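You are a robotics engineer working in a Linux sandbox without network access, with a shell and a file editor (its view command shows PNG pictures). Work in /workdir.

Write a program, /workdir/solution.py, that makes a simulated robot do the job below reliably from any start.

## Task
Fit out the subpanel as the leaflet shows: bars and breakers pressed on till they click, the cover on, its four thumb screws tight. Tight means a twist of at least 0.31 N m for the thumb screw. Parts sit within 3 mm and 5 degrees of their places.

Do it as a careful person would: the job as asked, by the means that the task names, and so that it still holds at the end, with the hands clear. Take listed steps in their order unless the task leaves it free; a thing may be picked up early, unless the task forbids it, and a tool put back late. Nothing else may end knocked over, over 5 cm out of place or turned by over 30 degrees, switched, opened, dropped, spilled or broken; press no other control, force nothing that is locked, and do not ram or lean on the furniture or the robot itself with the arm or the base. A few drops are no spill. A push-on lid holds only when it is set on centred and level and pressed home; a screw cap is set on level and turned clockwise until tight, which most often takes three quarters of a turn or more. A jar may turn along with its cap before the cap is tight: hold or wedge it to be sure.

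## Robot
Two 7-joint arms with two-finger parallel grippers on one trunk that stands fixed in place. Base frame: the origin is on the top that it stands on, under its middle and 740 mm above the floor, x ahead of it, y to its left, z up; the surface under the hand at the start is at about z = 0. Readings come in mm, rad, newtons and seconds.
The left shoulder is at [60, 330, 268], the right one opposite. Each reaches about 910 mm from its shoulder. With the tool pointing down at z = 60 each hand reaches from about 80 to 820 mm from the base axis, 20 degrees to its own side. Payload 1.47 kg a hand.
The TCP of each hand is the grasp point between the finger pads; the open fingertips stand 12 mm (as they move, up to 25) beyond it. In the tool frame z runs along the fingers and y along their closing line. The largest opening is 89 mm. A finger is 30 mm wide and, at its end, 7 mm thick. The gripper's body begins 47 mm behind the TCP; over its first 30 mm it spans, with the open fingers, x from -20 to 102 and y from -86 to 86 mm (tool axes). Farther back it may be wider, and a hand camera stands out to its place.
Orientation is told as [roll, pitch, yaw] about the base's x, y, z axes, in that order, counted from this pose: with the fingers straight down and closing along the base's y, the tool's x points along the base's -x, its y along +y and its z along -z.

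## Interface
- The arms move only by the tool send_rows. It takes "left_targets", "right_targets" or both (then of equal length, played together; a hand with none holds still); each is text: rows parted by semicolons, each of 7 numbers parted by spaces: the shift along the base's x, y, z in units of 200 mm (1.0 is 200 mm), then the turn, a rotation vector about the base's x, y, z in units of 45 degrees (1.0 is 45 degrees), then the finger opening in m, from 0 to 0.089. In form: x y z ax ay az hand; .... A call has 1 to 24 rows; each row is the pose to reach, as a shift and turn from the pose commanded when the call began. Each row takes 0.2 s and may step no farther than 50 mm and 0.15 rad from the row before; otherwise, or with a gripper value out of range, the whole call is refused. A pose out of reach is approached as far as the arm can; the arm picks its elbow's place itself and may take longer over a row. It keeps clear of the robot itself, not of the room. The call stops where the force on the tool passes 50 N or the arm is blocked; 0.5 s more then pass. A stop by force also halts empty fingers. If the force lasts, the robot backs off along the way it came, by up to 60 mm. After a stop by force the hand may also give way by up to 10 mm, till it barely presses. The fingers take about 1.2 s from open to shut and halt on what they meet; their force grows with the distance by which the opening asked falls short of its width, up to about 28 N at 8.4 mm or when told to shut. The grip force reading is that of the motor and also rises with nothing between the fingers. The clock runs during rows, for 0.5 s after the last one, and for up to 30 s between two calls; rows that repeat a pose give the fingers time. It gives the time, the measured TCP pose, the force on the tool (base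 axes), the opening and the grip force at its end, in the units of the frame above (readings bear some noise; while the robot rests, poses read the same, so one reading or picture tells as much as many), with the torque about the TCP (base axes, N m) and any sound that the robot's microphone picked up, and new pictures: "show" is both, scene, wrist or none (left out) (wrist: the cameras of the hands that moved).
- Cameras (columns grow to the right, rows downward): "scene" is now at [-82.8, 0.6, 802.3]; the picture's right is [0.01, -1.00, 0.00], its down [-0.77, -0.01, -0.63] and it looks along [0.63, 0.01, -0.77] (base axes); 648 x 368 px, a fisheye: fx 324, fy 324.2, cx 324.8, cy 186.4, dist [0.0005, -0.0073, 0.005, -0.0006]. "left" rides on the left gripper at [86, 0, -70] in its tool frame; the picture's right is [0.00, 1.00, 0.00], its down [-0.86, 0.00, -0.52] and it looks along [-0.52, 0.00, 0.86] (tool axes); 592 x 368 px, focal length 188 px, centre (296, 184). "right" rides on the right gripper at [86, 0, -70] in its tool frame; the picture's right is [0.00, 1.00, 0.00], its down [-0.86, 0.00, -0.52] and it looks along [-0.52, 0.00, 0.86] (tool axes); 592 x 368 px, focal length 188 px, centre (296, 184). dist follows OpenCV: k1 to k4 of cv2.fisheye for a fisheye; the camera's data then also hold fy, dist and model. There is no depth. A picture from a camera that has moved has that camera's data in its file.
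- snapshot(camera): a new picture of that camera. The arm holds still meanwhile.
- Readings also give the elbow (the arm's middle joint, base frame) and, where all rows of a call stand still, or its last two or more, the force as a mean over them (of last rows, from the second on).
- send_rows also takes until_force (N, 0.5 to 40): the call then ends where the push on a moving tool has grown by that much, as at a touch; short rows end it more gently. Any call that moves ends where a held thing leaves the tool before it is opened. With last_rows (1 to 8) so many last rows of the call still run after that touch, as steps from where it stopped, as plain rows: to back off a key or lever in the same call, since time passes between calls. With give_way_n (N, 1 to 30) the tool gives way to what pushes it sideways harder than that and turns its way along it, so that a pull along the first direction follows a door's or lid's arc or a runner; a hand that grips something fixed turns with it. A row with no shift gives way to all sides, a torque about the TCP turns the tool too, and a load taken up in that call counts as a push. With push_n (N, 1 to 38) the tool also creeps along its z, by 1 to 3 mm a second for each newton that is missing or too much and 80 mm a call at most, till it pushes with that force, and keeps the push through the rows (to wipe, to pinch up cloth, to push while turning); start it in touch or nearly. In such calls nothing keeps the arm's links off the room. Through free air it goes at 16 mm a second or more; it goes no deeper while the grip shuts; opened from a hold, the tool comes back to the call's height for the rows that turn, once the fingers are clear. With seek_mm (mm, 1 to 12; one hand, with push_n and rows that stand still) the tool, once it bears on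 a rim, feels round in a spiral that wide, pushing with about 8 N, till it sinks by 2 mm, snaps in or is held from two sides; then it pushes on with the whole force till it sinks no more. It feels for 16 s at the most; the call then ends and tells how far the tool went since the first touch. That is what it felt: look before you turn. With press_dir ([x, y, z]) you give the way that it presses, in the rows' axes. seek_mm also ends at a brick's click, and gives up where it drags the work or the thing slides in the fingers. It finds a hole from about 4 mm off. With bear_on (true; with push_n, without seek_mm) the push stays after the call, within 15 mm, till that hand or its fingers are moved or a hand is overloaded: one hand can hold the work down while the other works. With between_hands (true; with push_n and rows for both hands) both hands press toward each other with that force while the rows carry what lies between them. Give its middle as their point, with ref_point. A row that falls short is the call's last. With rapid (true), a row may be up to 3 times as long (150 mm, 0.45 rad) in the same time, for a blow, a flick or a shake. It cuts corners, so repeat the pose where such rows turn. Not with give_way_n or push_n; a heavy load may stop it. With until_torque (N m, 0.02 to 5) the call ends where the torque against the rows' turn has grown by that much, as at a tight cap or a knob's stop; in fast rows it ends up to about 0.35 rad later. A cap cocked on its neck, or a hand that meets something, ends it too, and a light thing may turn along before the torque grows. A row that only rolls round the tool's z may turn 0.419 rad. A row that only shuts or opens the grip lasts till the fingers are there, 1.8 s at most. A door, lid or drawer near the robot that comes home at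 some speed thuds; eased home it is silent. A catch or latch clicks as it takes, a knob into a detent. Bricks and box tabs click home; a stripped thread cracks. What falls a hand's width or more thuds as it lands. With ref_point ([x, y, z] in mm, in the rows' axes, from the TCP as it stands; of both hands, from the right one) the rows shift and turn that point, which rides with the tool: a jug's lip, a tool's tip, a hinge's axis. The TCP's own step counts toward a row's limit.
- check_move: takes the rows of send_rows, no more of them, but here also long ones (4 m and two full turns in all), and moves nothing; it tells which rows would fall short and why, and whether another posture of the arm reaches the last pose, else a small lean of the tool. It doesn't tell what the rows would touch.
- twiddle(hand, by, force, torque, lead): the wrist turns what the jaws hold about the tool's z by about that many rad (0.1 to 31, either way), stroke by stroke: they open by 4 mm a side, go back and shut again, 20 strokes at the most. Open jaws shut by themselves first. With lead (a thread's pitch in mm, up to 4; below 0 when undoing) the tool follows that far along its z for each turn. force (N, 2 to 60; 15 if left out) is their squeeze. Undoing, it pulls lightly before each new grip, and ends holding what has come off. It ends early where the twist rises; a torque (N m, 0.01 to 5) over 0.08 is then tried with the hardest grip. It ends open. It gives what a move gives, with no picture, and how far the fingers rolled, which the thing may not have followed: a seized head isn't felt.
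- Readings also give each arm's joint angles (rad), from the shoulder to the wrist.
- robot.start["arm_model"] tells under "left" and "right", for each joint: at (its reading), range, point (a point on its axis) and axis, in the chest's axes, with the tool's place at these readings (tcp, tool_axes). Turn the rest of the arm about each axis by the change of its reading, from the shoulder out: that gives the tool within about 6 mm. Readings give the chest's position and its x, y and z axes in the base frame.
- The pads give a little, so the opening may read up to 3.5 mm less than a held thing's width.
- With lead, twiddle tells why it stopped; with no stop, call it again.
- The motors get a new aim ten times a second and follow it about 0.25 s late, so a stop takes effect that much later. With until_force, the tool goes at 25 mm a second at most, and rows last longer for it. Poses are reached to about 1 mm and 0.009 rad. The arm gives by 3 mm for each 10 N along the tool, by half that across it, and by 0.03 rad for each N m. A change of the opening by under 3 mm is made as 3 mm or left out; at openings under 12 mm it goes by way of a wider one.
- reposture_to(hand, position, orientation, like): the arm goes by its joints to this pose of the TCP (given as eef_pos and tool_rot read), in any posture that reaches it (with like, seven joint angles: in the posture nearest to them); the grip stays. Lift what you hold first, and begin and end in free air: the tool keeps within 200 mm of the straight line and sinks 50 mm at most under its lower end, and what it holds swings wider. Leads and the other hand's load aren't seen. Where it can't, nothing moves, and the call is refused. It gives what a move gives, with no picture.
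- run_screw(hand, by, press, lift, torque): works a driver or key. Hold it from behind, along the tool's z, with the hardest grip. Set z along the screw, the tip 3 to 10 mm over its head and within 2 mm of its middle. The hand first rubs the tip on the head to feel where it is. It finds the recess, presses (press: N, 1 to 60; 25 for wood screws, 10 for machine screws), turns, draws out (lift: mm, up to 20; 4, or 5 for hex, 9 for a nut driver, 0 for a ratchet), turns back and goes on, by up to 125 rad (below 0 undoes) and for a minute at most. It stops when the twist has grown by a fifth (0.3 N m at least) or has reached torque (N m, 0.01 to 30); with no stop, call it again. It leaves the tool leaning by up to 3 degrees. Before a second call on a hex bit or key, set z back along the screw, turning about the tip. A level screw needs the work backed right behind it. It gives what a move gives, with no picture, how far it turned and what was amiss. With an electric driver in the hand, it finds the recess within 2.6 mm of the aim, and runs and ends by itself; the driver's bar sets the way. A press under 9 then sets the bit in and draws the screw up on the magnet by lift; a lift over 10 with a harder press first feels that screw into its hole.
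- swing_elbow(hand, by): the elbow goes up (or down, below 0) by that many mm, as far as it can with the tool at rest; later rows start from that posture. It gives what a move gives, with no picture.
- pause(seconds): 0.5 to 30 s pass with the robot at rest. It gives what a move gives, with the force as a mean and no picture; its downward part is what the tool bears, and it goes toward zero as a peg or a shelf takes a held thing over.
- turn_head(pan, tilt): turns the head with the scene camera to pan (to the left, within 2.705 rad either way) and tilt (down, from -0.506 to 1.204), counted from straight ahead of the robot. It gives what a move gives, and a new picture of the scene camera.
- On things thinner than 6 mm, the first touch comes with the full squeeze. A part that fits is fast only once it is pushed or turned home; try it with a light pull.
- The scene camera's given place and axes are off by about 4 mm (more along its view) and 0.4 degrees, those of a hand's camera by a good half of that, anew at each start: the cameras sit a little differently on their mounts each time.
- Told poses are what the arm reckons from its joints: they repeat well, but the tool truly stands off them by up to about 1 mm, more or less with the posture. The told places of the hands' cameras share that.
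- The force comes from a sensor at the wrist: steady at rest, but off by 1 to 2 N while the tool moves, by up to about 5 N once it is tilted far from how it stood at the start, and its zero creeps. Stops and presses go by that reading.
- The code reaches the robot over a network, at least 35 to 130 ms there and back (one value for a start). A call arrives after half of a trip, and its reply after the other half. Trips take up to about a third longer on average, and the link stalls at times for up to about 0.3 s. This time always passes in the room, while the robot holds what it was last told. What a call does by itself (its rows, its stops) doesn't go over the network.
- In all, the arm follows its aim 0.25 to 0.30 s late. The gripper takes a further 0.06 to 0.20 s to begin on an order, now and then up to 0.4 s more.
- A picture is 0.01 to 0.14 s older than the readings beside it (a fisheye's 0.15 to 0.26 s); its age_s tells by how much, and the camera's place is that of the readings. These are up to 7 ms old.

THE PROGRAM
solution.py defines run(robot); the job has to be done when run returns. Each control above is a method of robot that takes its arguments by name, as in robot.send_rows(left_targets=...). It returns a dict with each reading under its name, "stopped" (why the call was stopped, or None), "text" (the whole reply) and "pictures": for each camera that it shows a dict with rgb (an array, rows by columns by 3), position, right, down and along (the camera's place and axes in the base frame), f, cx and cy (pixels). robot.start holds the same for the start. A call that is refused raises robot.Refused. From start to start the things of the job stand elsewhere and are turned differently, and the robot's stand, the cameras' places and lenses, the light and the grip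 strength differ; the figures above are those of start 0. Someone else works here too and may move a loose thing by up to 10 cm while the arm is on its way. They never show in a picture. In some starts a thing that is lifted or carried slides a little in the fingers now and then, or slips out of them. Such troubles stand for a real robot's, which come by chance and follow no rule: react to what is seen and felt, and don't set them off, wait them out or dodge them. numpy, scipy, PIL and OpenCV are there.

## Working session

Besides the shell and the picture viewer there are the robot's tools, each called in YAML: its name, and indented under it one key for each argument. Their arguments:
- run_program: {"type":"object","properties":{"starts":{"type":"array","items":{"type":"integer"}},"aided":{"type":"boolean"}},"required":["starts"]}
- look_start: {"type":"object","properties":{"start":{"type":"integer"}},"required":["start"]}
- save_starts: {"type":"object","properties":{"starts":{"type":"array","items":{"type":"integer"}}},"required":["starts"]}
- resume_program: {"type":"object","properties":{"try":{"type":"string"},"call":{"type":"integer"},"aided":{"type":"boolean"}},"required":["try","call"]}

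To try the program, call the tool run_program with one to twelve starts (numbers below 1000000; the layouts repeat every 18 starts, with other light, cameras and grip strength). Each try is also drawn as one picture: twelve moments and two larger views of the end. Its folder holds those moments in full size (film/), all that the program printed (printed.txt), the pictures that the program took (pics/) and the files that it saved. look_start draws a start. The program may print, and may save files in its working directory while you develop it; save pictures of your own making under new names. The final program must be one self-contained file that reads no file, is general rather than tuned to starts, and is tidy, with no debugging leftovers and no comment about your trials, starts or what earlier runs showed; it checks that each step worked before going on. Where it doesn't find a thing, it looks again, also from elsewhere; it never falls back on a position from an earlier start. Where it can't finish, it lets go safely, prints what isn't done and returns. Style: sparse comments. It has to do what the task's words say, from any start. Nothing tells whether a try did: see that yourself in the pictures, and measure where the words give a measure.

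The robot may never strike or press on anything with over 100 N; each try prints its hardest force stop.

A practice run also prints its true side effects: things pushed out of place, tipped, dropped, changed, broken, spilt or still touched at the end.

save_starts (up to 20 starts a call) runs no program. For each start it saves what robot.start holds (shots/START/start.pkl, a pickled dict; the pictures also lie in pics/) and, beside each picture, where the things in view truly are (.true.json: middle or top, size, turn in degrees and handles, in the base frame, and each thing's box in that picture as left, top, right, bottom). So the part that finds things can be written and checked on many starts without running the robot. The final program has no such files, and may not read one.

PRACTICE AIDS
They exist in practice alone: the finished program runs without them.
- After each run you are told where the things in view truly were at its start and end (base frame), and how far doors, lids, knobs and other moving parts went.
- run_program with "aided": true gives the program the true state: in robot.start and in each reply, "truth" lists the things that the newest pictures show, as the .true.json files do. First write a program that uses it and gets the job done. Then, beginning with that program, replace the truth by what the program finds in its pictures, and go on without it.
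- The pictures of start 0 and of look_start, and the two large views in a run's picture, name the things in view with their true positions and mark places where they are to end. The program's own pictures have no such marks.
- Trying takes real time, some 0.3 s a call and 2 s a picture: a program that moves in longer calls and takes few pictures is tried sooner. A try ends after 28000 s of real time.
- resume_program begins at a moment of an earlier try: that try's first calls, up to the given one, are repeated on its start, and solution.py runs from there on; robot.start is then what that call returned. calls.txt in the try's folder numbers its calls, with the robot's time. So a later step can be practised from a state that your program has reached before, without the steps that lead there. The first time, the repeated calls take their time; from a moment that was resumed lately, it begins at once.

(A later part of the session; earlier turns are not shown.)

```bash
cd /workdir && cat src/h_job.py | sed -n 381,704p
```

```text
            if part.kind == "screw" and view.eye[2] > LOWEST_EYE:
                hole = fit(COVER_HOLE, target, [view], "xy", (3, 2, 1.5), [(part.shape, part.pose)])
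                target = hole.pose if hole.match > 0.45 and norm((hole.pose - target)[:3, 3]) < 2.5 else target
            T = shift(z=height) @ target @ held
            near = norm(rotvec(T @ inv(hand.pose))) < 0.05 and norm((T[:3, 3] - hand.at)[:2]) < 4
            hand.swing(T)
            if near:
                break
        return target, held

    def feel_in(self, hand, T, entry, stop=-2.0):
        """Lowers a held part till the tool is `stop` above T, feeling for the way in where it catches."""
        def arrived():
            hand.ease_to(T[2, 3] + stop, 1.4 if entry is BREAKER_ENTRY else 1.0)
            return hand.at[2] - T[2, 3] < max(entry.free, stop + 1.5)
        if hand.ease_to(T[2, 3] + entry.feel, 4, 5):
            return False
        # A screw may stop on the lip of its hole, just short of its place, and would topple from there.
        if arrived() and entry is not SCREW_ENTRY:
            return True
        if entry is BREAKER_ENTRY:
            for nudge in NUDGES:
                aside = (T[:3, 3] + nudge * self.box[:3, 1] - hand.at) * [1, 1, 0]
                hand.rows([2 * Z, 2 * Z + aside])
                if arrived():
                    return True
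        elif entry is not TABLE_ENTRY:
            for _ in range(2):
                hand.seek(1.5 if hand.at[2] - T[2, 3] < 1.2 else 3)
                if hand.at[2] - T[2, 3] < entry.free:
                    return True
        return False

    def put(self, part, move, grasp):
        """Sets a held part down at the move's target."""
        hand, target, in_box = move.hand, move.target, self.in_box(move.target[:3, 3])
        entry = SCREW_ENTRY if part.kind == "screw" else BAR_ENTRY if part.kind in BAR_PLACES else BREAKER_ENTRY
        entry, place, held, stop = entry if in_box else TABLE_ENTRY, inv(self.box) @ target, grasp, -2.0
        hand.travel(shift(z=entry.look) @ target @ grasp)
        for first in (True, False):
            if in_box:
                target, held = self.aim(part, hand, place, grasp, entry.look, first)
            else:
                held = in_hand(part.kind, grasp, hand.look(), first)
                hand.swing(shift(z=entry.look) @ target @ held)
            T = target @ held
            if entry is BREAKER_ENTRY:
                stop = clearance(Relief([(other.shape, other.pose) for other in self.fitted]), T, move)
            seated = self.feel_in(hand, T, entry, stop)
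            if seated or not hand.draw_out(part.kind == "screw"):
                hand.release(move.release)
                part.pose, part.sure, part.failed, part.doubted = target, in_box and seated, [], False
                return
            hand.ease_to(T[2, 3] + entry.look, 3, 8)
        raise Trouble("it does not go into its place")

    def carry(self, part, move):
        """Takes a part to the move's target or, failing that, back to where it was."""
        part.sure, hand = False, move.hand
        grasp = self.pick(part, move)
        origin = part.pose
        try:
            hand.lift(part.kind == "screw")
            try:
                self.put(part, move, grasp)
                # A bar that was turned over on the way is looked at again: it would fit its posts upside down too.
                part.sure &= part.kind not in BAR_PLACES or origin[2, 2] > 0.7
            except Slipped:
                raise
            except Trouble:
                part.pose = origin
                hand.travel(shift(z=20) @ origin @ grasp)
                in_hole = part.kind == "screw" and part.turns_needed == 0
                self.feel_in(hand, origin @ grasp, SCREW_ENTRY if in_hole else TABLE_ENTRY)
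                hand.release(move.opening)
                raise
        except Slipped:
            part.pose, part.failed = hand.pose @ inv(grasp), []
            below = Relief(self.known(but=part)).levels(part.middle)[0]
            part.pose = shift(z=below - apply(part.pose, part.shape.points)[:, 2].min()) @ part.pose
            for other in self.loose:
                other.sure &= norm(other.middle - part.middle) > 110
            raise

    def bring_nearer(self, part, goal):
        move = self.plan(part, goal)
        cost = move.cost if move else np.inf
        if cost > AWKWARD and not part.is_at(goal) and self.push_free(part, goal, cost):
            return
        if move:
            self.carry(part, move)
        elif not part.is_at(goal):
            if self.in_box(part.middle, 45) and not self.in_box(part.middle):
                self.widen_gap()
            raise Trouble("there is no room to grasp it")

    def let_go(self):
        """Sets down what a hand holds, opens it a little and lifts it clear."""
        hand = self.hand
        if len(hand.load):
            with suppress(Slipped):
                hand.ease_to(hand.at[2] - apply(hand.pose, hand.load)[:, 2].min(), 2)
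        if hand.asked < 3 < hand.opening:
            hand.release(hand.opening + 6)
        hand.rise()

    # ------------------------------------------------------------ fastening

    def press_on(self, part):
        """Presses a bar, or a breaker beside its toggle, with shut fingertips."""
        spot, turn = ((0, 0, BAR_TOP), 90) if part.kind in BAR_PLACES else ((-19, 0, BREAKER_TOP), 0)
        point, yaw = apply(part.pose, spot) + tip_reach(0) * Z, heading(self.box[:3, 0]) + turn
        self.hand.rise()
        # An outstretched arm stalls short of the full force.
        near = min(self.hands, key=lambda hand: norm(hand.shoulder - point) - 200 * (hand is self.hand))
        hand, T = self.upright_at(point, (yaw, yaw + 180), [near])
        self.use(hand).travel(shift(z=16) @ T, 0)
        sits = hand.ease_to(T[2, 3] - 7, 1.2) and hand.at[2] < T[2, 3] + 5
        if sits:
            with suppress(Trouble):
                hand.press(T[2, 3] - 6)
        hand.slide((0, 0, 30))
        if not sits:
            raise Trouble("it does not sit in its place")

    def press_home(self, *more):
        """Presses the nearest bars and breakers till each of them has been heard to latch; one may spring up again."""
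        parts = [part for part in self.fitted + list(more) if part.kind != "screw"]
        centre = more[0].middle if more else self.hand.at
        for part in sorted(parts, key=lambda part: norm(part.middle - centre)):
            if self.shared["latched"] < len(parts) and (self.cover is None or part.kind in COLOURS):
                self.press_on(part)
        if self.shared["latched"] < len(parts):
            raise Trouble("it did not click")

    def check_latches(self):
        try:
            self.press_home()
        except Trouble as why:
            print(f"breakers: {why}; trying again")
            self.let_go()
            self.refind_box()
            self.press_home()

    def tighten(self, part):
        """Turns a screw that stands in its hole down till it is tight; after an early stop, its knob must be seen down."""
        self.hand.rise()
        point = apply(part.pose, (0, 0, 16.5 + tip_reach(25)))
        hand = min(self.hands, key=lambda hand: norm(hand.shoulder - point))
        T = pointing_down(point, heading(point - hand.shoulder) + 270)
        self.use(hand).travel(shift(z=30) @ T, 37)
        seen = fit(part.shape, part.pose, [hand.look()], "xy", (3, 2, 1.5, 1.5))
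        pose = seen.pose if seen.match > 0.45 and norm((seen.pose - part.pose)[:3, 3]) < 2.5 else part.pose
        T = frame((pose - part.pose)[:3, 3]) @ T
        hand.swing(shift(z=28) @ T)
        if hand.ease_to(T[2, 3]) and hand.at[2] > T[2, 3] + 2:
            raise Trouble("the fingers met something")
        # A quarter turn at a time: longer strokes swing the elbow round toward the leaflet's stand.
        for quarters in range(28):
            stopped = hand.move("twiddle", hand=hand.name, by=np.pi / 2, force=15, torque=TWIST, lead=0.8)
            if stopped and "too hard" not in stopped:
                break
            hand.rows([STILL] * 13, yaw=np.clip(rotvec(T @ inv(hand.pose))[2] / DEG, 0, 110))
        hand.grip(37)
        hand.rise(12)
        self.refind_box()
        if "torque asked for" not in (stopped or "") or (quarters < 12 and not self.has_come_down(part)):
            raise Trouble("it does not turn down tight")

    def has_come_down(self, screw):
        views = list(itertools.islice(self.close_views(screw.middle, self.known(but=screw)), 2))
        return fit(screw.shape, shift(z=-1.5) @ screw.pose, views, "xyz", (4, 3, 2, 1.5, 1.5)).pose[2, 3] < SCREW_REST - 1.5

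    def install(self, kind, place):
        """Brings a part of this kind to a place in the box and fastens it there."""
        part, misfit = None, False
        for _ in range(16):
            try:
                part = self.locate(kind, self.box @ place, part)
                if part is None:
                    break
                if misfit or not part.is_at(self.box @ place):
                    misfit = False
                    self.bring_nearer(part, self.box @ place)
                if part.sure and part.is_at(self.box @ place):
                    part.pose, part.sure, misfit = self.box @ place, False, True
                    self.tighten(part) if kind == "screw" else self.press_home(part)
                    self.loose.remove(part)
                    self.fitted.append(part)
                    return
            except Trouble as why:
                print(f"{kind}: {why}; trying again")
                if part:
                    part.sure = False
                self.let_go()
                if self.in_box(self.hand.at, 30) or "box" in str(why):
                    self.refind_box()
        raise Trouble("it could not be fitted" if part else "it was not found")

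    # ------------------------------------------------------------ the cover

    def locate_cover(self, guess):
        """The cover's pose, from a search and then from two pictures right above it."""
        known = [thing for thing in self.known() if thing[0] is BOX]
        places = [self.box[:3, 3] + (x, y, 0) for x, y in ((0, -370), (0, -200), (0, -520), (0, 0))]
        for place in places if guess is None else [guess[:3, 3]] + places:
            views = [self.view_from(self.right, pointing_down((place[0] - 20, place[1], 300), 180))]
            on_box = self.in_box(place, 60)
            cover = find_cover(views, [] if on_box else known, 65 if on_box else 20, [] if guess is None else [guess])
            if cover is not None:
                views.append(self.view_from(self.right, pointing_down(cover[:3, 3] + (0, 20, 190), -90)))
                fitted = [(part.shape, part.pose) for part in self.fitted]
                fits = [fit(COVER, cover, views, "xyzabc", (6, 4, 3, 2, 1.5), fitted)]
                fits += [] if guess is None else [fit(COVER, guess, views, "xyzabc", (2, 1.5, 1.5), fitted)]
                seen = max(fits, key=lambda f: f.match)
                if seen.match > 0.45:
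                    return seen.pose
        return None

    def cover_in_hand(self, grasp):
        """The tool's pose on the held cover, which may have sagged about the line between the pads."""
        def merit(seen):
            return seen.match - 0.015 * norm(apply(seen.pose @ grasp, pivot) - pivot)

        pivot = 15 * Z
        for least in (0.6, 0.55, 0.45):
            view = self.right.look()
            views = [view.within(view.tool)]
            sagged = [about(inv(grasp), pivot, spin(Y, sag)) for sag in range(-8, 49, 4)]
            rough = max((fit(COVER, T, views, "xyzabc", (8, 6, 4, 3, 2, 1.5)) for T in sagged), key=merit)
            seen = max((fit(COVER, rough.pose @ shift(y=y), views, "xyzabc", (5, 3, 2, 1.5)) for y in range(-16, 17, 4)), key=merit)
            if seen.match > least:
                self.right.hold(COVER, inv(seen.pose))
                return inv(seen.pose)
        raise Trouble("it does not show in the hand")

    def breakers_offset(self, grasp):
        """How far off their expected places the breakers show through the held cover's window."""
        view, offsets = self.right.look(), []
        breakers = [part for part in self.fitted if part.kind in COLOURS]
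        for part in sorted(breakers, key=lambda part: norm(part.middle - view.eye))[:3]:
            others = [(other.shape, other.pose) for other in breakers if other is not part] + [(COVER, view.tool @ inv(grasp))]
            seen = fit(part.shape, part.pose, [view], "xy", (3, 2, 1.5, 1.5), others)
            offsets += [(seen.pose - part.pose)[:3, 3]] * (seen.match > 0.45)
        return np.mean(offsets, 0) if offsets else np.zeros(3)

    def pick_cover(self, cover, seat):
        """Takes the cover where a handle bends down, so that it cannot swing about the handle."""
        hand = self.right
        grasps = np.array([pointing_down((a * HANDLE[0], b * 46, COVER_THICK + 1 + tip_reach(10)), -90 * b) for a in (1, -1) for b in (1, -1)])
        grasp = grasps[(effort(hand, cover @ grasps, 100) + effort(hand, seat @ grasps, 60)).argmin()]
        hand.travel(shift(z=50) @ cover @ grasp, 36)
        seen = fit(COVER, cover, [hand.look()], "xyc", (5, 4, 3, 2, 1.5))
        if seen.match < 0.45:
            raise Trouble("it is not where it was")
        T = seen.pose @ grasp
        hand.swing(shift(z=45) @ T)
        if hand.ease_to(T[2, 3]) and hand.at[2] > T[2, 3] + 3:
            raise Trouble("the fingers met something")
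        hand.grip(0)
        if not 6 < hand.opening < 14:
            raise Trouble("the handle is not between the fingers")
        hand.hold(COVER, grasp)
        hand.lift()
        return self.cover_in_hand(grasp)

    def put_cover(self, grasp, place):
        """Carries the cover high enough for it to sag on the way, levels it and lowers it round the breakers."""
        hand = self.right
        hand.slide((0, 0, max(0, 290 - hand.at[2])), 8)
        hand.swing(shift(z=150) @ self.box @ place @ grasp)
        for n, nudge in enumerate(((0, 0), (0, 0), (0, 1.2), (0, -1.2), (1, 0), (-1, 0))):
            for height in (110, 60, 34, 26)[2 * bool(n):]:
                grasp = self.cover_in_hand(grasp)
                offset = self.breakers_offset(grasp) if height < 30 else 0
                T = frame(offset + np.array([*nudge, 0])) @ self.box @ place @ grasp
                hand.swing(shift(z=height) @ T)
            hand.ease_to(T[2, 3] - 3, 1.0)
            if hand.at[2] - T[2, 3] < 4:
                hand.release(30)
                return
            hand.ease_to(T[2, 3] + 34, 2, 8)
        raise Trouble("it does not go round the breakers")

    def install_cover(self):
        cover = None
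        self.track_box(self.view_from(self.right, pointing_down(self.box[:3, 3] + (0, 20, 190), -90)))
        for _ in range(8):
            try:
                cover = self.locate_cover(cover)
                if cover is None:
                    break
                place = shift(z=BOX_TOP) @ spin(Z, 180 * (angle(self.box[:3, 0], cover[:3, 0]) > 90))
                seat = self.box @ place
                if abs(apply(cover, COVER.points) - apply(seat, COVER.points)).max() < 6:
                    self.cover = seat
                    return
                self.put_cover(self.pick_cover(cover, seat), place)
                cover = seat
            except Trouble as why:
                print(f"cover: {why}; trying again")
                self.let_go()
        raise Trouble("it could not be put on" if cover is not None else "it was not found")


def run(robot):
    job = Job(robot)
    steps = [("finding the box and the parts", job.prepare)]
    steps += [(f"{metal} bar", partial(job.install, metal, shift(*at, BAR_SEAT))) for metal, at in BAR_PLACES.items()]
    steps += [(f"{colour} breaker in slot {int(slot)}", partial(job.install, colour, shift(0, (slot - 5.5) * SLOT_PITCH, BREAKER_SEAT)))
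              for colour, slot in BREAKER_STEPS]
    steps += [("cover", job.install_cover)]
    steps += [(f"thumb screw {n}", partial(job.install, "screw", shift(*at, SCREW_REST))) for n, at in enumerate(SCREW_HOLES, 1)]
    steps += [("all breakers latched", job.check_latches)]
    try:
        while steps:
            steps[0][1]()
            print("done:", steps.pop(0)[0])
    except Exception as why:
        print(f"{steps[0][0]}: {why}")
        print("not done:", ", ".join(name for name, _ in steps))
    with suppress(Trouble):
        job.let_go()
        job.hand.park()
```

```bash
cd /workdir && cat dev/q23.py; cat dev/q22.py; python3 dev/q22.py 046; ls runs/046* | head -30
```

```text
import sys,pickle,glob,time,types,numpy as np
from multiprocessing import Pool
src=''.join(open(f).read() for f in sorted(glob.glob(sys.argv[1]+'/*.py')))
exec(compile(src,'sol','exec'))
np.set_printoptions(precision=1,suppress=True,linewidth=200)
START=pickle.load(open(sorted(glob.glob('shots/*/start.pkl'))[0],'rb'))
KIND=sys.argv[2]
def make(seed):
    r=np.random.default_rng(seed)
    job=Job(types.SimpleNamespace(start=START,Refused=Exception))
    y=r.choice([-120,-70,-20,80]); job.box=shift(498,y,0); job.board=shift(r.uniform(480,515),y+r.choice([325,325,340]),0)
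    job.fitted=[Part(m,job.box@shift(*at,BAR_SEAT)) for m,at in BAR_PLACES.items()]
    job.fitted+=[Part(c,job.box@shift(0,(s-5.5)*SLOT_PITCH,BREAKER_SEAT)) for c,s in BREAKER_STEPS]
    n=r.integers(0,4)
    if KIND=='screw':
        job.cover=job.box@shift(z=BOX_TOP)
        job.fitted+=[Part('screw',job.box@shift(*h,SCREW_REST)) for h in SCREW_HOLES[:n]]
        goal=job.box@shift(*SCREW_HOLES[n],SCREW_REST); rests=[spin(Y,56),spin(Y,56),spin(Y,90),spin(Y,180)]
    elif KIND=='silver':
        job.fitted=[]; goal=job.box@shift(*BAR_PLACES[KIND],BAR_SEAT); rests=[np.eye(4),spin(Y,90),spin(Y,180)]
    else:
        job.fitted=job.fitted[:7]; goal=job.box@shift(0,3.5*SLOT_PITCH,BREAKER_SEAT); rests=[spin(X,90),spin(X,-90),spin(Y,90),np.eye(4)]
    shape=SHAPES[KIND]; relief=Relief(job.known())
    while True:
        k=r.integers(len(rests)); T=resting(shape,spin(Z,r.uniform(0,360))@rests[k]@(spin(Z,r.uniform(0,360)) if KIND=='screw' else np.eye(4)))
        where=r.choice(['far','far','near','gap','cover','edge']) if KIND=='screw' else r.choice(['far','near','edge'])
        P=apply(T,shape.points); gap=r.choice([0,0,3,8]); lo,hi=P.min(0),P.max(0)
        if where=='far': at=(498+100+gap-lo[0],y+r.uniform(-165,165),0)
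        if where=='near': at=(498-100-gap-hi[0],y+r.uniform(-165,165),0)
        if where=='gap': at=(498+r.uniform(-100,100),y+165+gap-lo[1],0)
        if where=='cover': at=(498+r.uniform(-85,85),y+r.uniform(-150,150),BOX_TOP+COVER_THICK)
        if where=='edge': at=(job.board[0,3]+BOARD_HALF[0]+gap-lo[0],job.board[1,3]+r.uniform(-120,120),0)
        T=frame(at)@T; Q=apply(T,shape.skin[0])
        if (relief.height[relief.cells(Q)]<Q[:,2]+1).mean()>.98: break
    return job,Part(KIND,T),goal,where,k,gap
def test(seed):
    job,part,goal,where,k,gap=make(seed); job.loose=[part]; log=[]; t=time.process_time()
    for h in job.hands:
        h.travel=lambda *a,**k:None; h.park=lambda:None; h.ease_to=lambda *a,**k:False
        h.slide=lambda way,*a,**k:log.append(np.round(way[:2])) if norm(way)>10 else None
    job.survey=lambda **k:None; job.refind_box=lambda:None
    def carry(p,m): log.append(f'carry{m.cost:.0f}'); raise StopIteration
    job.carry=carry
    at=apply(inv(job.box),part.middle)
    try:
        for _ in range(3): job.bring_nearer(part,goal)
        res='loop'
    except StopIteration: res='ok' if len(log)==1 else 'pushed'
    except Trouble: res='STUCK'
    return seed,where,k,gap,res,at,job.box[1,3],log,round(time.process_time()-t)
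if __name__=='__main__':
    seeds_=eval(sys.argv[3])
    with Pool(int(sys.argv[4]) if len(sys.argv)>4 else 4) as p: R=p.map(test,seeds_,1)
    import collections
    for w in sorted({r[1] for r in R}): print(w,dict(collections.Counter(r[4] for r in R if r[1]==w)))
    print('cpu',np.percentile([r[-1] for r in R],[50,90,100]))
    bad=[r for r in R if r[4] in('STUCK','loop')]
    for r in bad[:25]: print(*r)
    print([r[0] for r in bad])
import cv2,numpy as np,json,glob,sys,os
tiles=[]
for run in sorted(glob.glob(f'runs/{sys.argv[1]}_start*')):
    best=None
    for f in sorted(glob.glob(run+'/pics/*_right.json'),key=lambda f:int(os.path.basename(f).split('_')[0])):
        j=json.load(open(f)); n=int(os.path.basename(f).split('_')[0])
        if n>250 and abs(j['position'][2]-260)<6 and abs(j['right'][0])>.9: best=f; break
    a=cv2.imread(best[:-4]+'png')[:250,130:460]
    end=sorted(glob.glob(run+'/film/*.png'))[-1]; b=cv2.imread(end); h,w=b.shape[:2]
    b=cv2.resize(b[int(h*.3):int(h*.62),int(w*.36):int(w*.68)],(330,186),interpolation=cv2.INTER_CUBIC)
    cv2.putText(a,run[-4:],(5,16),0,.55,(0,255,255),2); tiles.append(np.vstack([a,b]))
while len(tiles)%4: tiles.append(tiles[0]*0)
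cv2.imwrite('v/m.png',np.vstack([np.hstack(tiles[i:i+4]) for i in range(0,len(tiles),4)])); print('ok')
ok
runs/046_start1024:
calls.txt
film
film.png
pics
printed.txt
solution.py

runs/046_start1025:
calls.txt
film
film.png
pics
printed.txt
solution.py

runs/046_start1026:
calls.txt
film
film.png
pics
printed.txt
solution.py

runs/046_start1027:
calls.txt
film
film.png
pics
printed.txt
```

View /workdir/v/m.png

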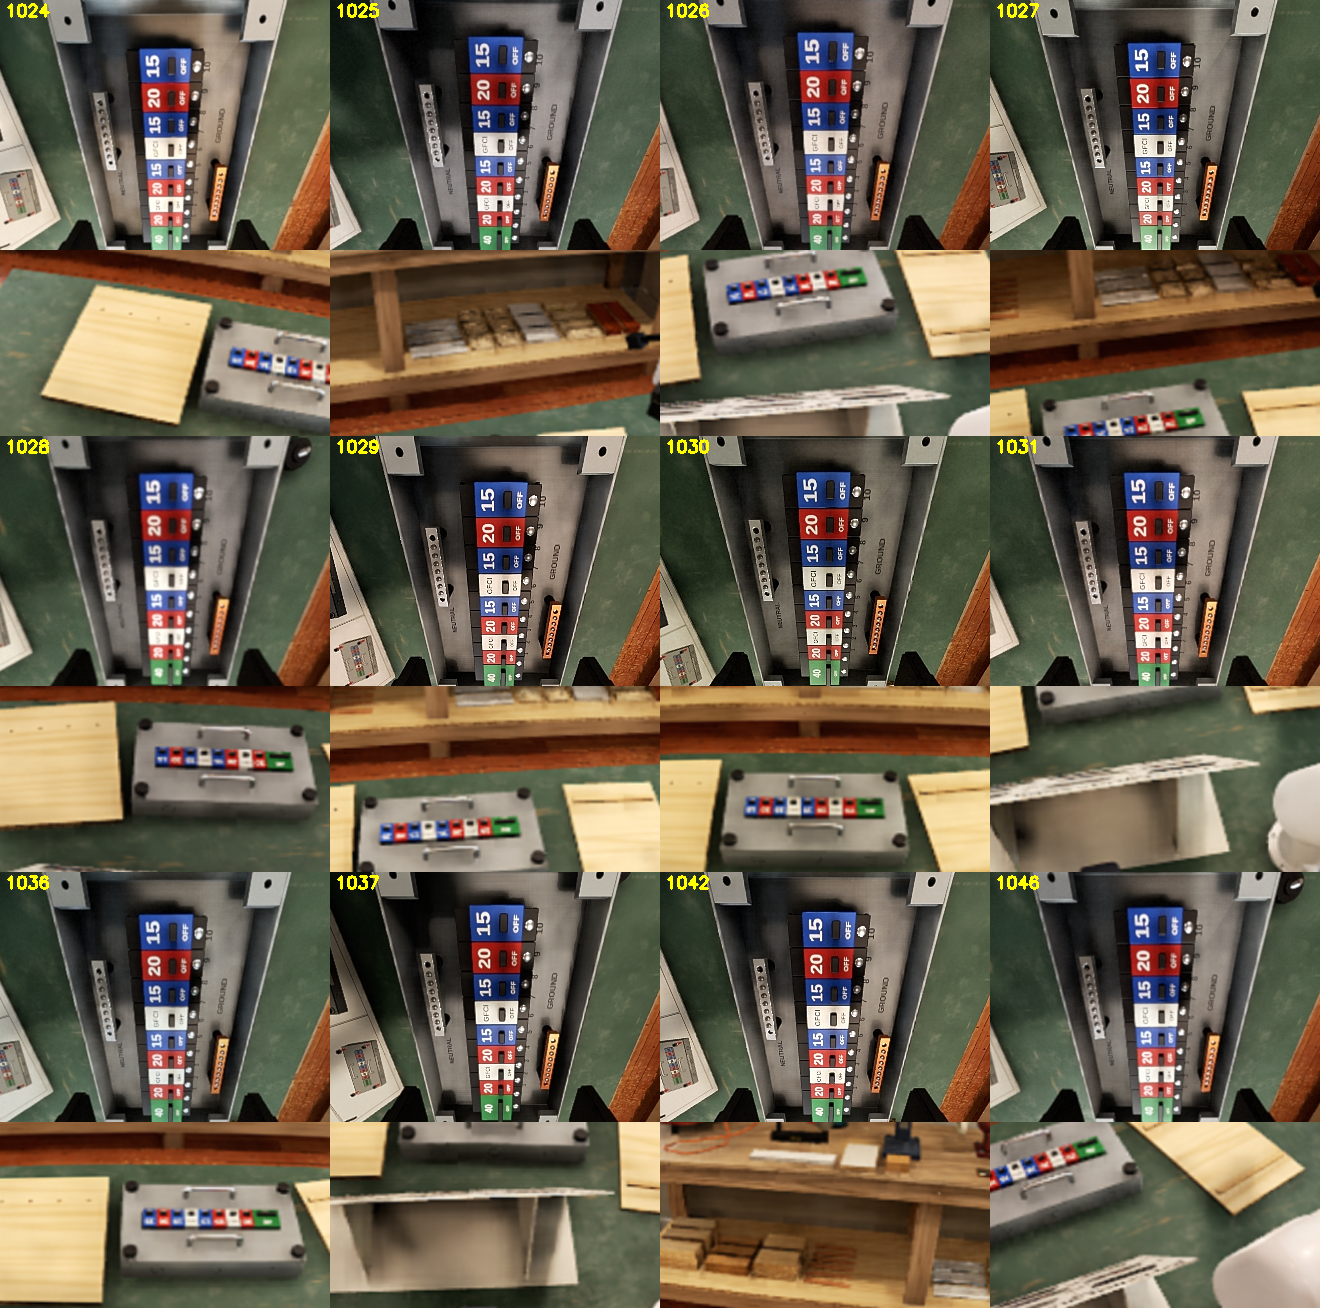

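```bash
cd /workdir && cat runs/046_start1042/printed.txt | tail -40; cat src/c_models.py; ps aux | grep q23 | head
```

```text
done: finding the box and the parts
done: silver bar
copper: it slipped out of the fingers; trying again
done: copper bar
white: it slipped out of the fingers; trying again
done: white breaker in slot 7
done: white breaker in slot 4
done: green breaker in slot 1
done: red breaker in slot 3
done: red breaker in slot 5
done: red breaker in slot 9
done: blue breaker in slot 6
done: blue breaker in slot 8
done: blue breaker in slot 10
done: cover
done: thumb screw 1
done: thumb screw 2
screw: it slipped out of the fingers; trying again
screw: there is no room to grasp it; trying again
screw: there is no room to grasp it; trying again
screw: there is no room to grasp it; trying again
screw: there is no room to grasp it; trying again
screw: there is no room to grasp it; trying again
screw: there is no room to grasp it; trying again
screw: there is no room to grasp it; trying again
screw: there is no room to grasp it; trying again
screw: there is no room to grasp it; trying again
screw: there is no room to grasp it; trying again
screw: there is no room to grasp it; trying again
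screw: there is no room to grasp it; trying again
screw: there is no room to grasp it; trying again
screw: there is no room to grasp it; trying again
screw: there is no room to grasp it; trying again
thumb screw 3: it could not be fitted
not done: thumb screw 3, thumb screw 4, all breakers latched


# ---------------------------------------------------------------- the kit

BOARD_TOP = 18.0
BOARD_HALF = np.array([163.0, 128.0])
BOARD_HOLES = [(90.0, y) for y in (-90.0, -30.0, 30.0, 90.0)]
BOX_TOP = 55.4
BOX_HALF = np.array([100.0, 165.0])
SCREW_HOLES = [(83.0, -148.0), (-83.0, -148.0), (83.0, 148.0), (-83.0, 148.0)]
SLOT_PITCH = 25.4
SLOT_FLOOR = 12.4
BREAKER_SEAT = 14.2
BAR_SEAT = 29.6
BAR_TOP = 12.1
SCREW_REST = 51.0
BAR_PLACES = {"silver": (-72.0, 45.0), "copper": (74.0, -45.0)}
BREAKER_TOP = 55.6
SHANK = 11.0
COVER_THICK = 2.5
HANDLE = np.array([61.5, 45.5, 35.0])

# The leaflet's steps 3 to 5: colour and slot number (the double breaker spans slots 1 and 2).
BREAKER_STEPS = [("white", 7), ("white", 4), ("green", 1.5),
                 ("red", 3), ("red", 5), ("red", 9),
                 ("blue", 6), ("blue", 8), ("blue", 10)]


def dark_outline(shape, first):
    """Marks the edges from row `first` on as the outline of something dark."""
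    rows = shape.rows[first:]
    rows[:, 12:15] = -unit(rows[:, 6:9] + rows[:, 9:12])
    rows[:, 15] = 0


def box_shape(rim):
    s = Shape(4)
    s.block((-97, -162, 0), (97, 162, 4.4), edges="")
    for x, y in SCREW_HOLES:
        s.hole(x, y, BOX_TOP, 2.75, weight=2)
        a, b = np.sign([x, y])
        s.block(*np.sort([(69 * a, 134 * b, 4), (97 * a, 162 * b, BOX_TOP)], 0), edges="")
        if rim:
            s.line((69 * a, 134 * b, BOX_TOP), (69 * a, 160 * b, BOX_TOP))
            s.line((69 * a, 134 * b, BOX_TOP), (95 * a, 134 * b, BOX_TOP))
    for a in (1, -1):
        s.block(*np.sort([(97 * a, -162, 0), (99.7 * a, 162, BOX_TOP)], 0), edges="")
        s.block(*np.sort([(-97, 162 * a, 0), (97, 164.6 * a, BOX_TOP)], 0), edges="")
        if rim:
            s.line((99.7 * a, -160, BOX_TOP), (99.7 * a, 160, BOX_TOP), a * X, Z, sharp=False, weight=0.3)
            s.line((-95, 164.6 * a, BOX_TOP), (95, 164.6 * a, BOX_TOP), a * Y, Z, sharp=False, weight=0.3)
    first = len(s.rows)
    for (x, y), end in itertools.product(BAR_PLACES.values(), (-36, 36)):
        s.rod(x, y + end, 6.7, 4.4, BAR_SEAT)
    s.block((-40.7, -130.7, 4.4), (40.7, 130.7, SLOT_FLOOR), edges="foot", weight=0.5)
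    for a in (1, -1):
        s.block(*np.sort([(38.5 * a, -130.7, SLOT_FLOOR), (40.7 * a, 130.7, 20)], 0), edges="")
        s.line((40.7 * a, -130, 20), (40.7 * a, 130, 20), a * X, Z, weight=0.5)
        s.line((-38, 130.7 * a, SLOT_FLOOR), (38, 130.7 * a, SLOT_FLOOR), a * Y, Z, weight=0.5)
    dark_outline(s, first)
    return s


def breaker_shape(wide):
    s = Shape(2.5)
    s.block((-36.5, -10.2 - wide, 0), (36.5, 10.2 + wide, 11), edges="side foot")
    s.block((-36.6, -12.2 - wide, 11), (36.6, 12.2 + wide, 39.8), edges="top side foot")
    dark_outline(s, 0)
    s.block((-21.8, -12.2 - wide, 39.8), (21.8, 12.2 + wide, BREAKER_TOP), weight=1.5)
    first = len(s.rows)
    s.block((2.4, -5.6 - wide, BREAKER_TOP), (8.6, 5.6 + wide, 64.5), weight=1.5)
    dark_outline(s, first)
    return s


def bar_shape(holes=True):
    s = Shape(2.5)
    s.block((-5.9, -45.8, 0), (5.9, 45.8, 11.6))
    s.rows[abs(s.rows[:, 1]) > 45.7, 16] = 2.5
    if not holes:
        return s
    for y in (-36, 36):
        s.hole(0, y, 11.6, 2.7, 8)
        s.hole(0, y, 0, 2.7, 8, normal=-Z)
    for y in np.arange(-27, 28, 9):
        first = len(s.rows)
        s.hole(0, y, 12.1, 2.95, 8, weight=0.5)
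        s.rows[first:, 12:15] = 0
    return s


def screw_shape():
    s = Shape(2.5)
    s.rod(0, 0, 12.55, 15.7, 26.8, sides=24)
    s.rod(0, 0, 11.0, 26.8, 28.2, sides=24, edges="top")
    s.rod(0, 0, 5.8, 11, 15.7, edges="side foot")
    s.rod(0, 0, 2.5, 0, 11, sides=10, edges="side foot")
    return s


def cover_shape():
    s = Shape(6)
    for low, high in (((-100, -165), (-23, 165)), ((23, -165), (100, 165)), ((-23, -165), (23, -128)), ((-23, 128), (23, 165))):
        s.block((*low, 0), (*high, COVER_THICK), edges="")
    for x, y in ((100, 165), (23, 128)):
        ring = [(x, y, COVER_THICK), (-x, y, COVER_THICK), (-x, -y, COVER_THICK), (x, -y, COVER_THICK)]
        for i in range(4):
            s.line(ring[i - 1], ring[i], weight=3 if x == 23 and i % 2 else 1)
    first = len(s.rows)
    for x, y in SCREW_HOLES:
        s.hole(x, y, COVER_THICK, 3.1)
    s.rows[first:, 12:15] = 0
    for a in (1, -1):
        s.rod(0, 0, 4, -HANDLE[1], HANDLE[1], place=shift(a * HANDLE[0], 0, HANDLE[2]) @ spin(X, 90), edges="", sides=8)
        for b in (1, -1):
            s.rod(a * HANDLE[0], b * HANDLE[1], 4, COVER_THICK, HANDLE[2], edges="", sides=8)
    return s


def board_shape():
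    s = Shape(8)
    s.block((*-BOARD_HALF, 0), (*BOARD_HALF, BOARD_TOP - 0.3), edges="top")
    for x, y in BOARD_HOLES:
        s.hole(x, y, BOARD_TOP - 0.3, 2.8, 8)
    return s


def hole_shape():
    s = Shape(1.5)
    s.hole(0, 0, BOX_TOP + COVER_THICK - SCREW_REST, 2.9)
    return s


COVER_HOLE = hole_shape()
BOX_MARKS, BOX, COVER, BOARD, BARE_BAR = box_shape(False), box_shape(True), cover_shape(), board_shape(), bar_shape(False)
COLOURS = ("green", "red", "blue", "white")
SHAPES = {colour: breaker_shape(12.6 if colour == "green" else 0.0) for colour in COLOURS}
SHAPES |= {metal: bar_shape() for metal in BAR_PLACES} | {"screw": screw_shape()}


def stand_height(x):
    """The leaflet's stand rises toward the robot; nothing is planned under this slope."""
    return np.clip((340 - x) * 1.2, 0, 280)
agent    19113  0.0  0.0   4320  2656 ?        S    23:37   0:00 grep q23
```

```bash
cd /workdir && cat src/e_hand.py; cat src/a_geom.py | sed -n 1,122p
```

```text
# ---------------------------------------------------------------- hands

UPPER_ARM, FOREARM, WRIST = np.array([(52.5, 0, 293), (-77.5, 0, 342.5), (-76, 0, 246.8)])
CLEAR = 104.0  # everything on the table stays under this height
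STILL = (0, 0, 0)


class Trouble(Exception):
    """A step did not go as planned."""


class Slipped(Trouble):
    """A held thing has left the fingers."""


@cache
def finger_points(width, opening):
    """The room that the fingers sweep between two openings, in the tool's frame."""
    tip = tip_reach(width)
    one = np.vstack([surface((-15, width / 2, tip - 9), (15, opening / 2 + 7.3, tip), 3.8),
                     surface((-15, width / 2, tip - 40), (15, opening / 2 + 13, tip - 9), 5)])
    return np.vstack([one, one * [1, -1, 1]])


@cache
def body_points(opening):
    tip, link, knuckle = tip_reach(opening), opening / 2 + 26, 54 + 0.38 * opening
    blocks = [((-12, -link, tip - 53), (12, link, tip - 42), 10), ((-10, -knuckle, -75), (10, knuckle, tip - 56), 12),
              ((-23, -53, -90), (23, 53, -46), 12), ((-33, -54, -190), (33, 54, -90), 22),
              ((60, -17, -100), (103, 17, -64), 12), ((-56, -20, -119), (-33, 20, -82), 14),
              ((-50, -50, -300), (50, 50, -190), 34)]
    return np.vstack([surface(*block) for block in blocks])


class Hand:
    def __init__(self, robot, name, shared):
        self.robot, self.name, self.shared = robot, name, shared
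        self.side = 1 if name == "left" else -1
        self.shoulder = np.array([60.0, 330.0 * self.side, 268.0])
        self.mirror = np.resize([-self.side, 1], 7)
        self.lens, self.gain = np.zeros(len(LENS_DOUBT)), np.ones(3)
        self.asked = 89.0
        self.load, self.width = np.zeros((0, 3)), 0.0

    def call(self, control, **arguments):
        try:
            reply = getattr(self.robot, control)(**arguments)
        except self.robot.Refused as why:
            raise Trouble(f"{control} was refused: {why}")
        self.shared.update(reply)
        heard = "".join(line for line in reply["text"].splitlines() if line.startswith("heard"))
        self.shared["latched"] += heard.count("snap") + heard.count("click") - heard.count("pop")
        return reply

    @property
    def pose(self):
        turn = Rotation.from_euler("xyz", self.shared[self.name + "_tool_rot"]).as_rotvec()
        return frame(self.shared[self.name + "_eef_pos"], turn) @ spin(Y, 180)

    @property
    def at(self):
        return self.pose[:3, 3]

    @property
    def opening(self):
        return self.shared[self.name + "_opening"]

    @property
    def force(self):
        return np.array(self.shared[self.name + "_ft_force"], float)

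    @property
    def joints(self):
        return np.array(self.shared[self.name + "_joint angles"]) / DEG * self.mirror

    def posture(self, poses):
        """For tool poses, with the elbow up: the wrist's place and the joint angles in degrees."""
        x, z = poses[..., :3, 0], poses[..., :3, 2]
        wrist = foot = poses[..., :3, 3] - WRIST[2] * z
        kink = np.arctan2(UPPER_ARM[0], UPPER_ARM[2]) - np.arctan2(FOREARM[0], FOREARM[2])
        for _ in range(7):
            way = wrist - self.shoulder
            elbow = np.pi + kink - corner(norm(UPPER_ARM), norm(FOREARM), np.linalg.norm(way, axis=-1))
            ahead = UPPER_ARM[0] + FOREARM[0] * np.cos(elbow) + FOREARM[2] * np.sin(elbow)
            along = UPPER_ARM[2] - FOREARM[0] * np.sin(elbow) + FOREARM[2] * np.cos(elbow)
            reach, bearing = np.hypot(way[..., 0], way[..., 1]), np.arctan2(way[..., 1], way[..., 0])
            # The upper arm is rolled to keep the shoulder turned inward, with its housing off the leaflet's stand.
            swivel = self.side * np.arcsin((np.sin(self.side * bearing + 8 * DEG) * reach / ahead).clip(0.37, 0.8))
            aside = np.arcsin((ahead * np.sin(swivel) / reach).clip(-1, 1))
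            pan = bearing - aside
            shoulder = np.arctan2(reach * np.cos(aside), way[..., 2]) - np.arctan2(ahead * np.cos(swivel), along)
            out = blend(X, Y, pan)
            upper = blend(Z, out, shoulder)
            front = blend(blend(out, -Z, shoulder), np.cross(Z, out), swivel)
            forearm = blend(upper, front, elbow)
            offset = unit(forearm - z * dot(forearm, z)[..., None])
            wrist = foot + WRIST[0] * offset
        roll, bend = turn_about(forearm, np.cross(upper, front), np.cross(forearm, z)), np.arccos(dot(forearm, z).clip(-1, 1))
        return wrist, np.stack([pan, shoulder, swivel, elbow, roll, bend, turn_about(z, offset, x)], -1) / DEG

    def tool_at(self, joints):
        T = frame(self.shoulder)
        for axis, degrees, link in zip((Z, Y) * 4, joints, (0, 0, UPPER_ARM, FOREARM, 0, WRIST, 0)):
            T = T @ spin(axis, degrees) @ frame(link)
        return T @ spin(Z, 180)

    def strain(self, poses):
        """Above 1 where a joint would be near its limit, or the upper arm or the wrist near the leaflet's stand."""
        wrist, joints = self.posture(poses)
        pan, shoulder, _, elbow, roll, bend, twist = np.moveaxis(joints, -1, 0)
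        stoop = 1 + (shoulder - np.interp(-self.side * pan, [5, 20, 35, 55], [44, 49, 50, 56])) / 150
        low = (stand_height(wrist[..., 0] - 110) + 70) / np.maximum(wrist[..., 2], 1)
        return np.max([stoop, 1 + (52 - elbow) / 200, elbow / 155, abs(roll) / 105, abs(bend - 82) / 60, abs(twist) / 148, low], 0)

    def within_reach(self, T):
        inward = unit((self.shoulder - T[:3, 3]) * [1, 1, 0])
        poses = np.array([frame(k * inward) @ T for k in range(0, 200, 10)])
        return poses[self.strain(poses).clip(0.98).argmin()]

    def move(self, control, **arguments):
        """Tells why a moving call was stopped, if it was."""
        stopped = self.call(control, **arguments)["stopped"]
        if len(self.load) and ("left the tool" in (stopped or "") or self.opening < 0.5 * self.width):
            self.load = self.load[:0]
            raise Slipped("it slipped out of the fingers")
        if "arm was blocked" in (stopped or ""):
            self.call("swing_elbow", hand=self.name, by=80)
            raise Trouble(f"the {self.name} arm met something")
        return stopped

    def rows(self, shifts, opening=None, yaw=0.0, **options):
        """Shifts the tool row by row, and turns it evenly about the upright by `yaw` degrees in all."""
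        self.asked = self.asked if opening is None else float(np.clip(opening, 0, 89))
        rows = [(*np.array(way) / 200, 0, 0, yaw / 45 * n / len(shifts), self.asked / 1000) for n, way in enumerate(shifts, 1)]
        text = ";".join(" ".join(f"{v:.6f}" for v in row) for row in rows)
        return self.move("send_rows", **{self.name + "_targets": text}, **options)

    def slide(self, way, step=25.0, opening=None, **options):
        n = int(np.clip(np.ceil(norm(way) / step), 1, 24))
        return self.rows([np.array(way, float) * (i + 1) / n for i in range(n)], opening, **options)

    def ease_to(self, height, step=2.0, force=4.0):
        """Goes gently down or up till the TCP is at this height; tells whether it met something first."""
        way = height - self.at[2]
        legs = int(np.ceil(abs(way) / (24 * step)))
        return any(self.slide(way / legs * Z, step, until_force=force) for _ in range(legs))

    def draw_out(self, threaded=False):
        """Draws a held thing gently off its place, giving way or unscrewing where it sticks; tells whether it came free."""
        height, rest = self.at[2] + 14, self.force
        for pull in (5, 8, 10, 12):
            if not self.ease_to(height, 1.5, pull):
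                return True
            self.slide(0.3 * (self.force - rest) * [1, 1, 0] - Z)
            if threaded:
                self.rows([STILL] * 3, yaw=12, ref_point=list(apply(self.pose, self.load).mean(0) - self.at))
        return False

    def lift(self, threaded=False):
        if not self.draw_out(threaded):
            raise Trouble("it sticks where it is")
        self.rise(12)

    def swing(self, T):
        """Goes straight by the joints to a pose, in the planned posture."""
        turn = Rotation.from_matrix((T @ spin(Y, 180))[:3, :3]).as_euler("xyz")
        like = self.posture(T)[1] * self.mirror * DEG
        stopped = self.move("reposture_to", hand=self.name, position=list(T[:3, 3]), orientation=list(turn), like=list(like))
        if stopped or norm(self.at - T[:3, 3]) > 4:
            raise Trouble(f"the {self.name} hand does not get to {np.round(T[:3, 3])}")

    def too_low(self, T):
        """By how much a pose has to be lifted for the gripper and its load to be above everything."""
        return max(0, CLEAR - apply(T, np.vstack([finger_points(0, 40), body_points(60), self.load]))[:, 2].min())

    def rise(self, step=25.0):
        if self.too_low(self.pose) > 3:
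            self.slide(self.too_low(self.pose) * Z, step)

    def dip(self, T):
        """How far the gripper or its load would come under the clear height on a swing to T, and the pose halfway."""
        poses = [self.tool_at(joints) for joints in np.linspace(self.joints, self.posture(T)[1], 11)]
        return max(map(self.too_low, poses)), poses[5]

    def travel(self, T, opening=None):
        """Goes up, over everything and carefully down to a pose."""
        self.rise()
        dip, _ = self.dip(self.pose)
        if dip > 6:
            # The elbow has strayed, and the tool swings out while it comes back.
            self.slide((dip + 5) * Z)
            self.swing(self.pose)
        above = shift(z=self.too_low(T)) @ T
        for _ in range(4):
            dip, halfway = self.dip(above)
            if dip < 6:
                break
            self.swing(shift(z=dip + 10) @ halfway)
        self.swing(above)
        if opening is not None and abs(opening - self.asked) > 1:
            self.grip(opening)
        if above[2, 3] - T[2, 3] > 3 and self.ease_to(T[2, 3], 5, 6):
            raise Trouble(f"the {self.name} hand met something on its way down")

    def unwind(self):
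        """Takes the arm to its waiting place, with the elbow up and the wrist in the middle of its range."""
        if self.at[2] < 320:
            self.slide((0, 0, 330 - self.at[2]), 40)
        self.swing(pointing_down((450, 330 * self.side, 330), 180))

    def park(self):
        T = pointing_down((420, 470 * self.side, 280), 150 * self.side)
        if norm(self.at - T[:3, 3]) > 20:
            self.travel(T)

    def press(self, lowest, most=46.0):
        """Presses down in steps till a click is heard; the arm's sideways creep under load is steered against."""
        out, rest, latched = unit((self.at - self.shoulder) * [1, 1, 0]), self.force, self.shared["latched"]
        for _ in range(16):
            load = self.force - rest
            if self.shared["latched"] > latched or self.force[2] > most - 1.5 or self.at[2] < lowest:
                break
            depth = min(5.0, 0.6 * (most - self.force[2]))
            if self.slide(-depth * (Z + 0.27 * out * (load[2] > 1)) + 0.2 * load * [1, 1, 0]):
                break

    def seek(self, width):
        """Feels round for the way in under a light push, and then eases off what load is left from the side."""
        rest = self.force
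        self.rows([STILL] * 2, push_n=5, seek_mm=width, press_dir=[0, 0, -1])
        load = (self.force - rest) * [1, 1, 0]
        if norm(load) > 3:
            self.slide(0.2 * load)

    def grip(self, opening):
        self.rows([STILL], opening)

    def hold(self, shape, grasp):
        self.load, self.width = apply(inv(grasp), shape.points), self.opening

    def release(self, opening):
        self.load = self.load[:0]
        self.grip(opening)

    def look(self):
        picture = self.call("snapshot", camera=self.name)["pictures"][self.name]
        return View(picture, self.pose, self.opening, self.lens, self.gain)
"""Fits out the subpanel: bars, breakers, cover and thumb screws, in the leaflet's order."""
import itertools
from contextlib import suppress
from copy import copy
from functools import cache, cached_property, partial
from typing import NamedTuple

import cv2
import numpy as np
from numpy.linalg import inv
from scipy.spatial.distance import cdist
from scipy.spatial.transform import Rotation

X, Y, Z = np.eye(3)
DEG = np.pi / 180


# ---------------------------------------------------------------- frames (4x4, mm)

def frame(at=(0, 0, 0), turn=None):
    T = np.eye(4)
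    T[:3, 3] = at
    if turn is not None:
        T[:3, :3] = Rotation.from_rotvec(np.array(turn, float)).as_matrix()
    return T


def shift(x=0.0, y=0.0, z=0.0):
    return frame((x, y, z))


def spin(axis, degrees):
    return frame(turn=np.asarray(axis, float) * degrees * DEG)


def apply(T, points):
    return np.asarray(points, float) @ T[:3, :3].T + T[:3, 3]


def apply_all(poses, points):
    return points @ poses[:, :3, :3].transpose(0, 2, 1) + poses[:, None, :3, 3]


def unit(v):
    v = np.asarray(v, float)
    return v / np.maximum(np.linalg.norm(v, axis=-1, keepdims=True), 1e-9)


def norm(v):
    return float(np.linalg.norm(v))


def rotvec(T):
    return Rotation.from_matrix(T[:3, :3]).as_rotvec()


def heading(v):
    return np.arctan2(v[1], v[0]) / DEG


def angle(u, v):
    return np.arccos(np.clip(unit(u) @ unit(v), -1, 1)) / DEG


def blend(u, v, radians):
    """u turned toward v, which is square to it."""
    radians = np.asarray(radians)[..., None]
    return u * np.cos(radians) + v * np.sin(radians)


def turn_about(axis, u, v):
    return np.arctan2(dot(np.cross(u, v), axis), dot(u, v))


def corner(a, b, opposite):
    """A triangle's angle between its sides a and b."""
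    return np.arccos(np.clip((a ** 2 + b ** 2 - opposite ** 2) / (2 * a * b), -1, 1))


def wrap(degrees, period=360):
    return (degrees + period / 2) % period - period / 2


def about(T, point, turn):
    """T turned by the frame `turn` about a point of the room."""
    return frame(point) @ turn @ frame(-np.asarray(point, float)) @ T


def axes(at, y, z):
    T = frame(at)
    z = unit(z)
    y = unit(y - z * (y @ z))
    T[:3, :3] = np.column_stack([np.cross(y, z), y, z])
    return T


def pointing_down(at, yaw=0.0):
    return frame(at) @ spin(Z, yaw) @ spin(Y, 180)


def tip_reach(opening):
    """How far the fingertips stand beyond the TCP."""
    return float(np.interp(opening, [0, 12, 25, 44, 60, 75, 89], [24.4, 25.2, 25.3, 23.9, 21.2, 17.3, 12.3]))


def ramp(x, low, high):
    return np.clip((x - low) / (high - low), 0, 1)


def dot(a, b):
    return (a * b).sum(-1)


def corners(low, high):
    return np.array(list(itertools.product(*zip(low, high))), float)


def surface(low, high, step):
    """Points on the faces of a block."""
    lines = [np.linspace(a, b, int(np.ceil((b - a) / step)) + 1) for a, b in zip(low, high)]
    grid = np.stack(np.meshgrid(*lines), -1).reshape(-1, 3)
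    return grid[((grid == low) | (grid == high)).any(1)]
```

```bash
cd /workdir && for i in $(seq 1 55); do [ -f /tmp/bash_jobs.1000/299b9c6c5f7f/rc ] && break; sleep 10; done; cat /tmp/bash_jobs.1000/299b9c6c5f7f/stdout | tail -40; sed -n 700,730p runs/046_start1042/calls.txt | cut -c1-170
```

```text
COVER_HOLE = hole_shape()
BOX_MARKS, BOX, COVER, BOARD, BARE_BAR = box_shape(False), box_shape(True), cover_shape(), board_shape(), bar_shape(False)
COLOURS = ("green", "red", "blue", "white")
SHAPES = {colour: breaker_shape(12.6 if colour == "green" else 0.0) for colour in COLOURS}
SHAPES |= {metal: bar_shape() for metal in BAR_PLACES} | {"screw": screw_shape()}


def stand_height(x):
    """The leaflet's stand rises toward the robot; nothing is planned under this slope."""
    return np.clip((340 - x) * 1.2, 0, 280)
2
cover {'ok': 6, 'pushed': 1}
edge {'ok': 12, 'pushed': 4}
far {'ok': 21, 'pushed': 6, 'STUCK': 3}
gap {'pushed': 6, 'ok': 5, 'STUCK': 7}
near {'ok': 6, 'STUCK': 10, 'pushed': 3}
cpu [ 7.5 38.1 61. ]
8 far 1 0 STUCK [112.  -31.8  10. ] -20.0 [array([ -0., -50.])] 11
12 near 0 0 STUCK [-116.3   66.8    9.9] -20.0 [array([ -0., -50.])] 29
16 near 0 0 STUCK [-110.3  133.2   10. ] -20.0 [array([ -0., -50.])] 22
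17 near 2 0 STUCK [-111.4  -13.3   12.6] -20.0 [array([ -0., -50.])] 46
26 near 0 3 STUCK [-115.1   32.9   10. ] 80.0 [array([ -0., -50.])] 23
38 far 2 0 STUCK [117.8 100.   12.6] -120.0 [array([ -0., -50.])] 39
41 far 0 0 STUCK [110.9  -6.6   9.9] -20.0 [array([ -0., -50.])] 23
47 near 1 0 STUCK [-117.8  -91.8   10. ] -120.0 [array([ -0., -50.])] 20
49 gap 1 0 STUCK [ 46.9 182.6   9.9] -120.0 [array([ -0., -50.])] 22
55 near 0 8 STUCK [-121.8   79.    10. ] 80.0 [array([ -0., -50.])] 61
63 gap 0 0 STUCK [-38.2 178.   10. ] -70.0 [array([ -0., -50.])] 13
65 near 1 3 STUCK [-116.9  -61.4   10. ] -120.0 [array([ -0., -50.])] 13
70 gap 1 0 STUCK [-47.1 179.7  10. ] -20.0 [array([ -0., -50.])] 9
72 gap 0 0 STUCK [ 23.5 174.8  10. ] 80.0 [array([ -0., -50.])] 12
73 gap 1 0 STUCK [ 82.6 178.6  10. ] 80.0 [array([ -0., -50.])] 6
77 near 0 0 STUCK [-110.8  109.5   10. ] -120.0 [array([ -0., -50.])] 16
80 near 0 0 STUCK [-111.5   39.    10. ] 80.0 [array([ -0., -50.])] 25
83 near 2 0 STUCK [-111.2  141.2   12.6] -20.0 [array([ -0., -50.])] 20
85 gap 1 0 STUCK [  8.  177.2  10. ] -20.0 [array([ -0., -50.])] 11
88 gap 2 0 STUCK [-70.7 182.2  12.6] -20.0 [array([ -0., -50.])] 9
[8, 12, 16, 17, 26, 38, 41, 47, 49, 55, 63, 65, 70, 72, 73, 77, 80, 83, 85, 88]
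700 1561.5 s snapshot
701 1562.4 s reposture_to
702 1567.2 s send_rows
703 1568.5 s send_rows
704 1571.1 s send_rows
705 1573.1 s send_rows
706 1575.4 s reposture_to
707 1576.4 s reposture_to
708 1578.6 s send_rows
709 1578.6 s snapshot
710 1581.2 s reposture_to
711 1581.2 s snapshot
712 1587.5 s reposture_to
713 1587.5 s snapshot
714 1593.0 s reposture_to
715 1593.0 s snapshot
716 1597.8 s reposture_to
717 1597.9 s snapshot
718 1600.4 s reposture_to
719 1600.5 s snapshot
720 1604.8 s reposture_to
721 1604.8 s snapshot
722 1609.7 s reposture_to
723 1609.8 s snapshot
724 1622.0 s reposture_to
725 1622.0 s snapshot
726 1624.9 s reposture_to
727 1626.9 s send_rows
728 1628.5 s send_rows
729 1633.2 s send_rows
730 1637.8 s send_rows
```

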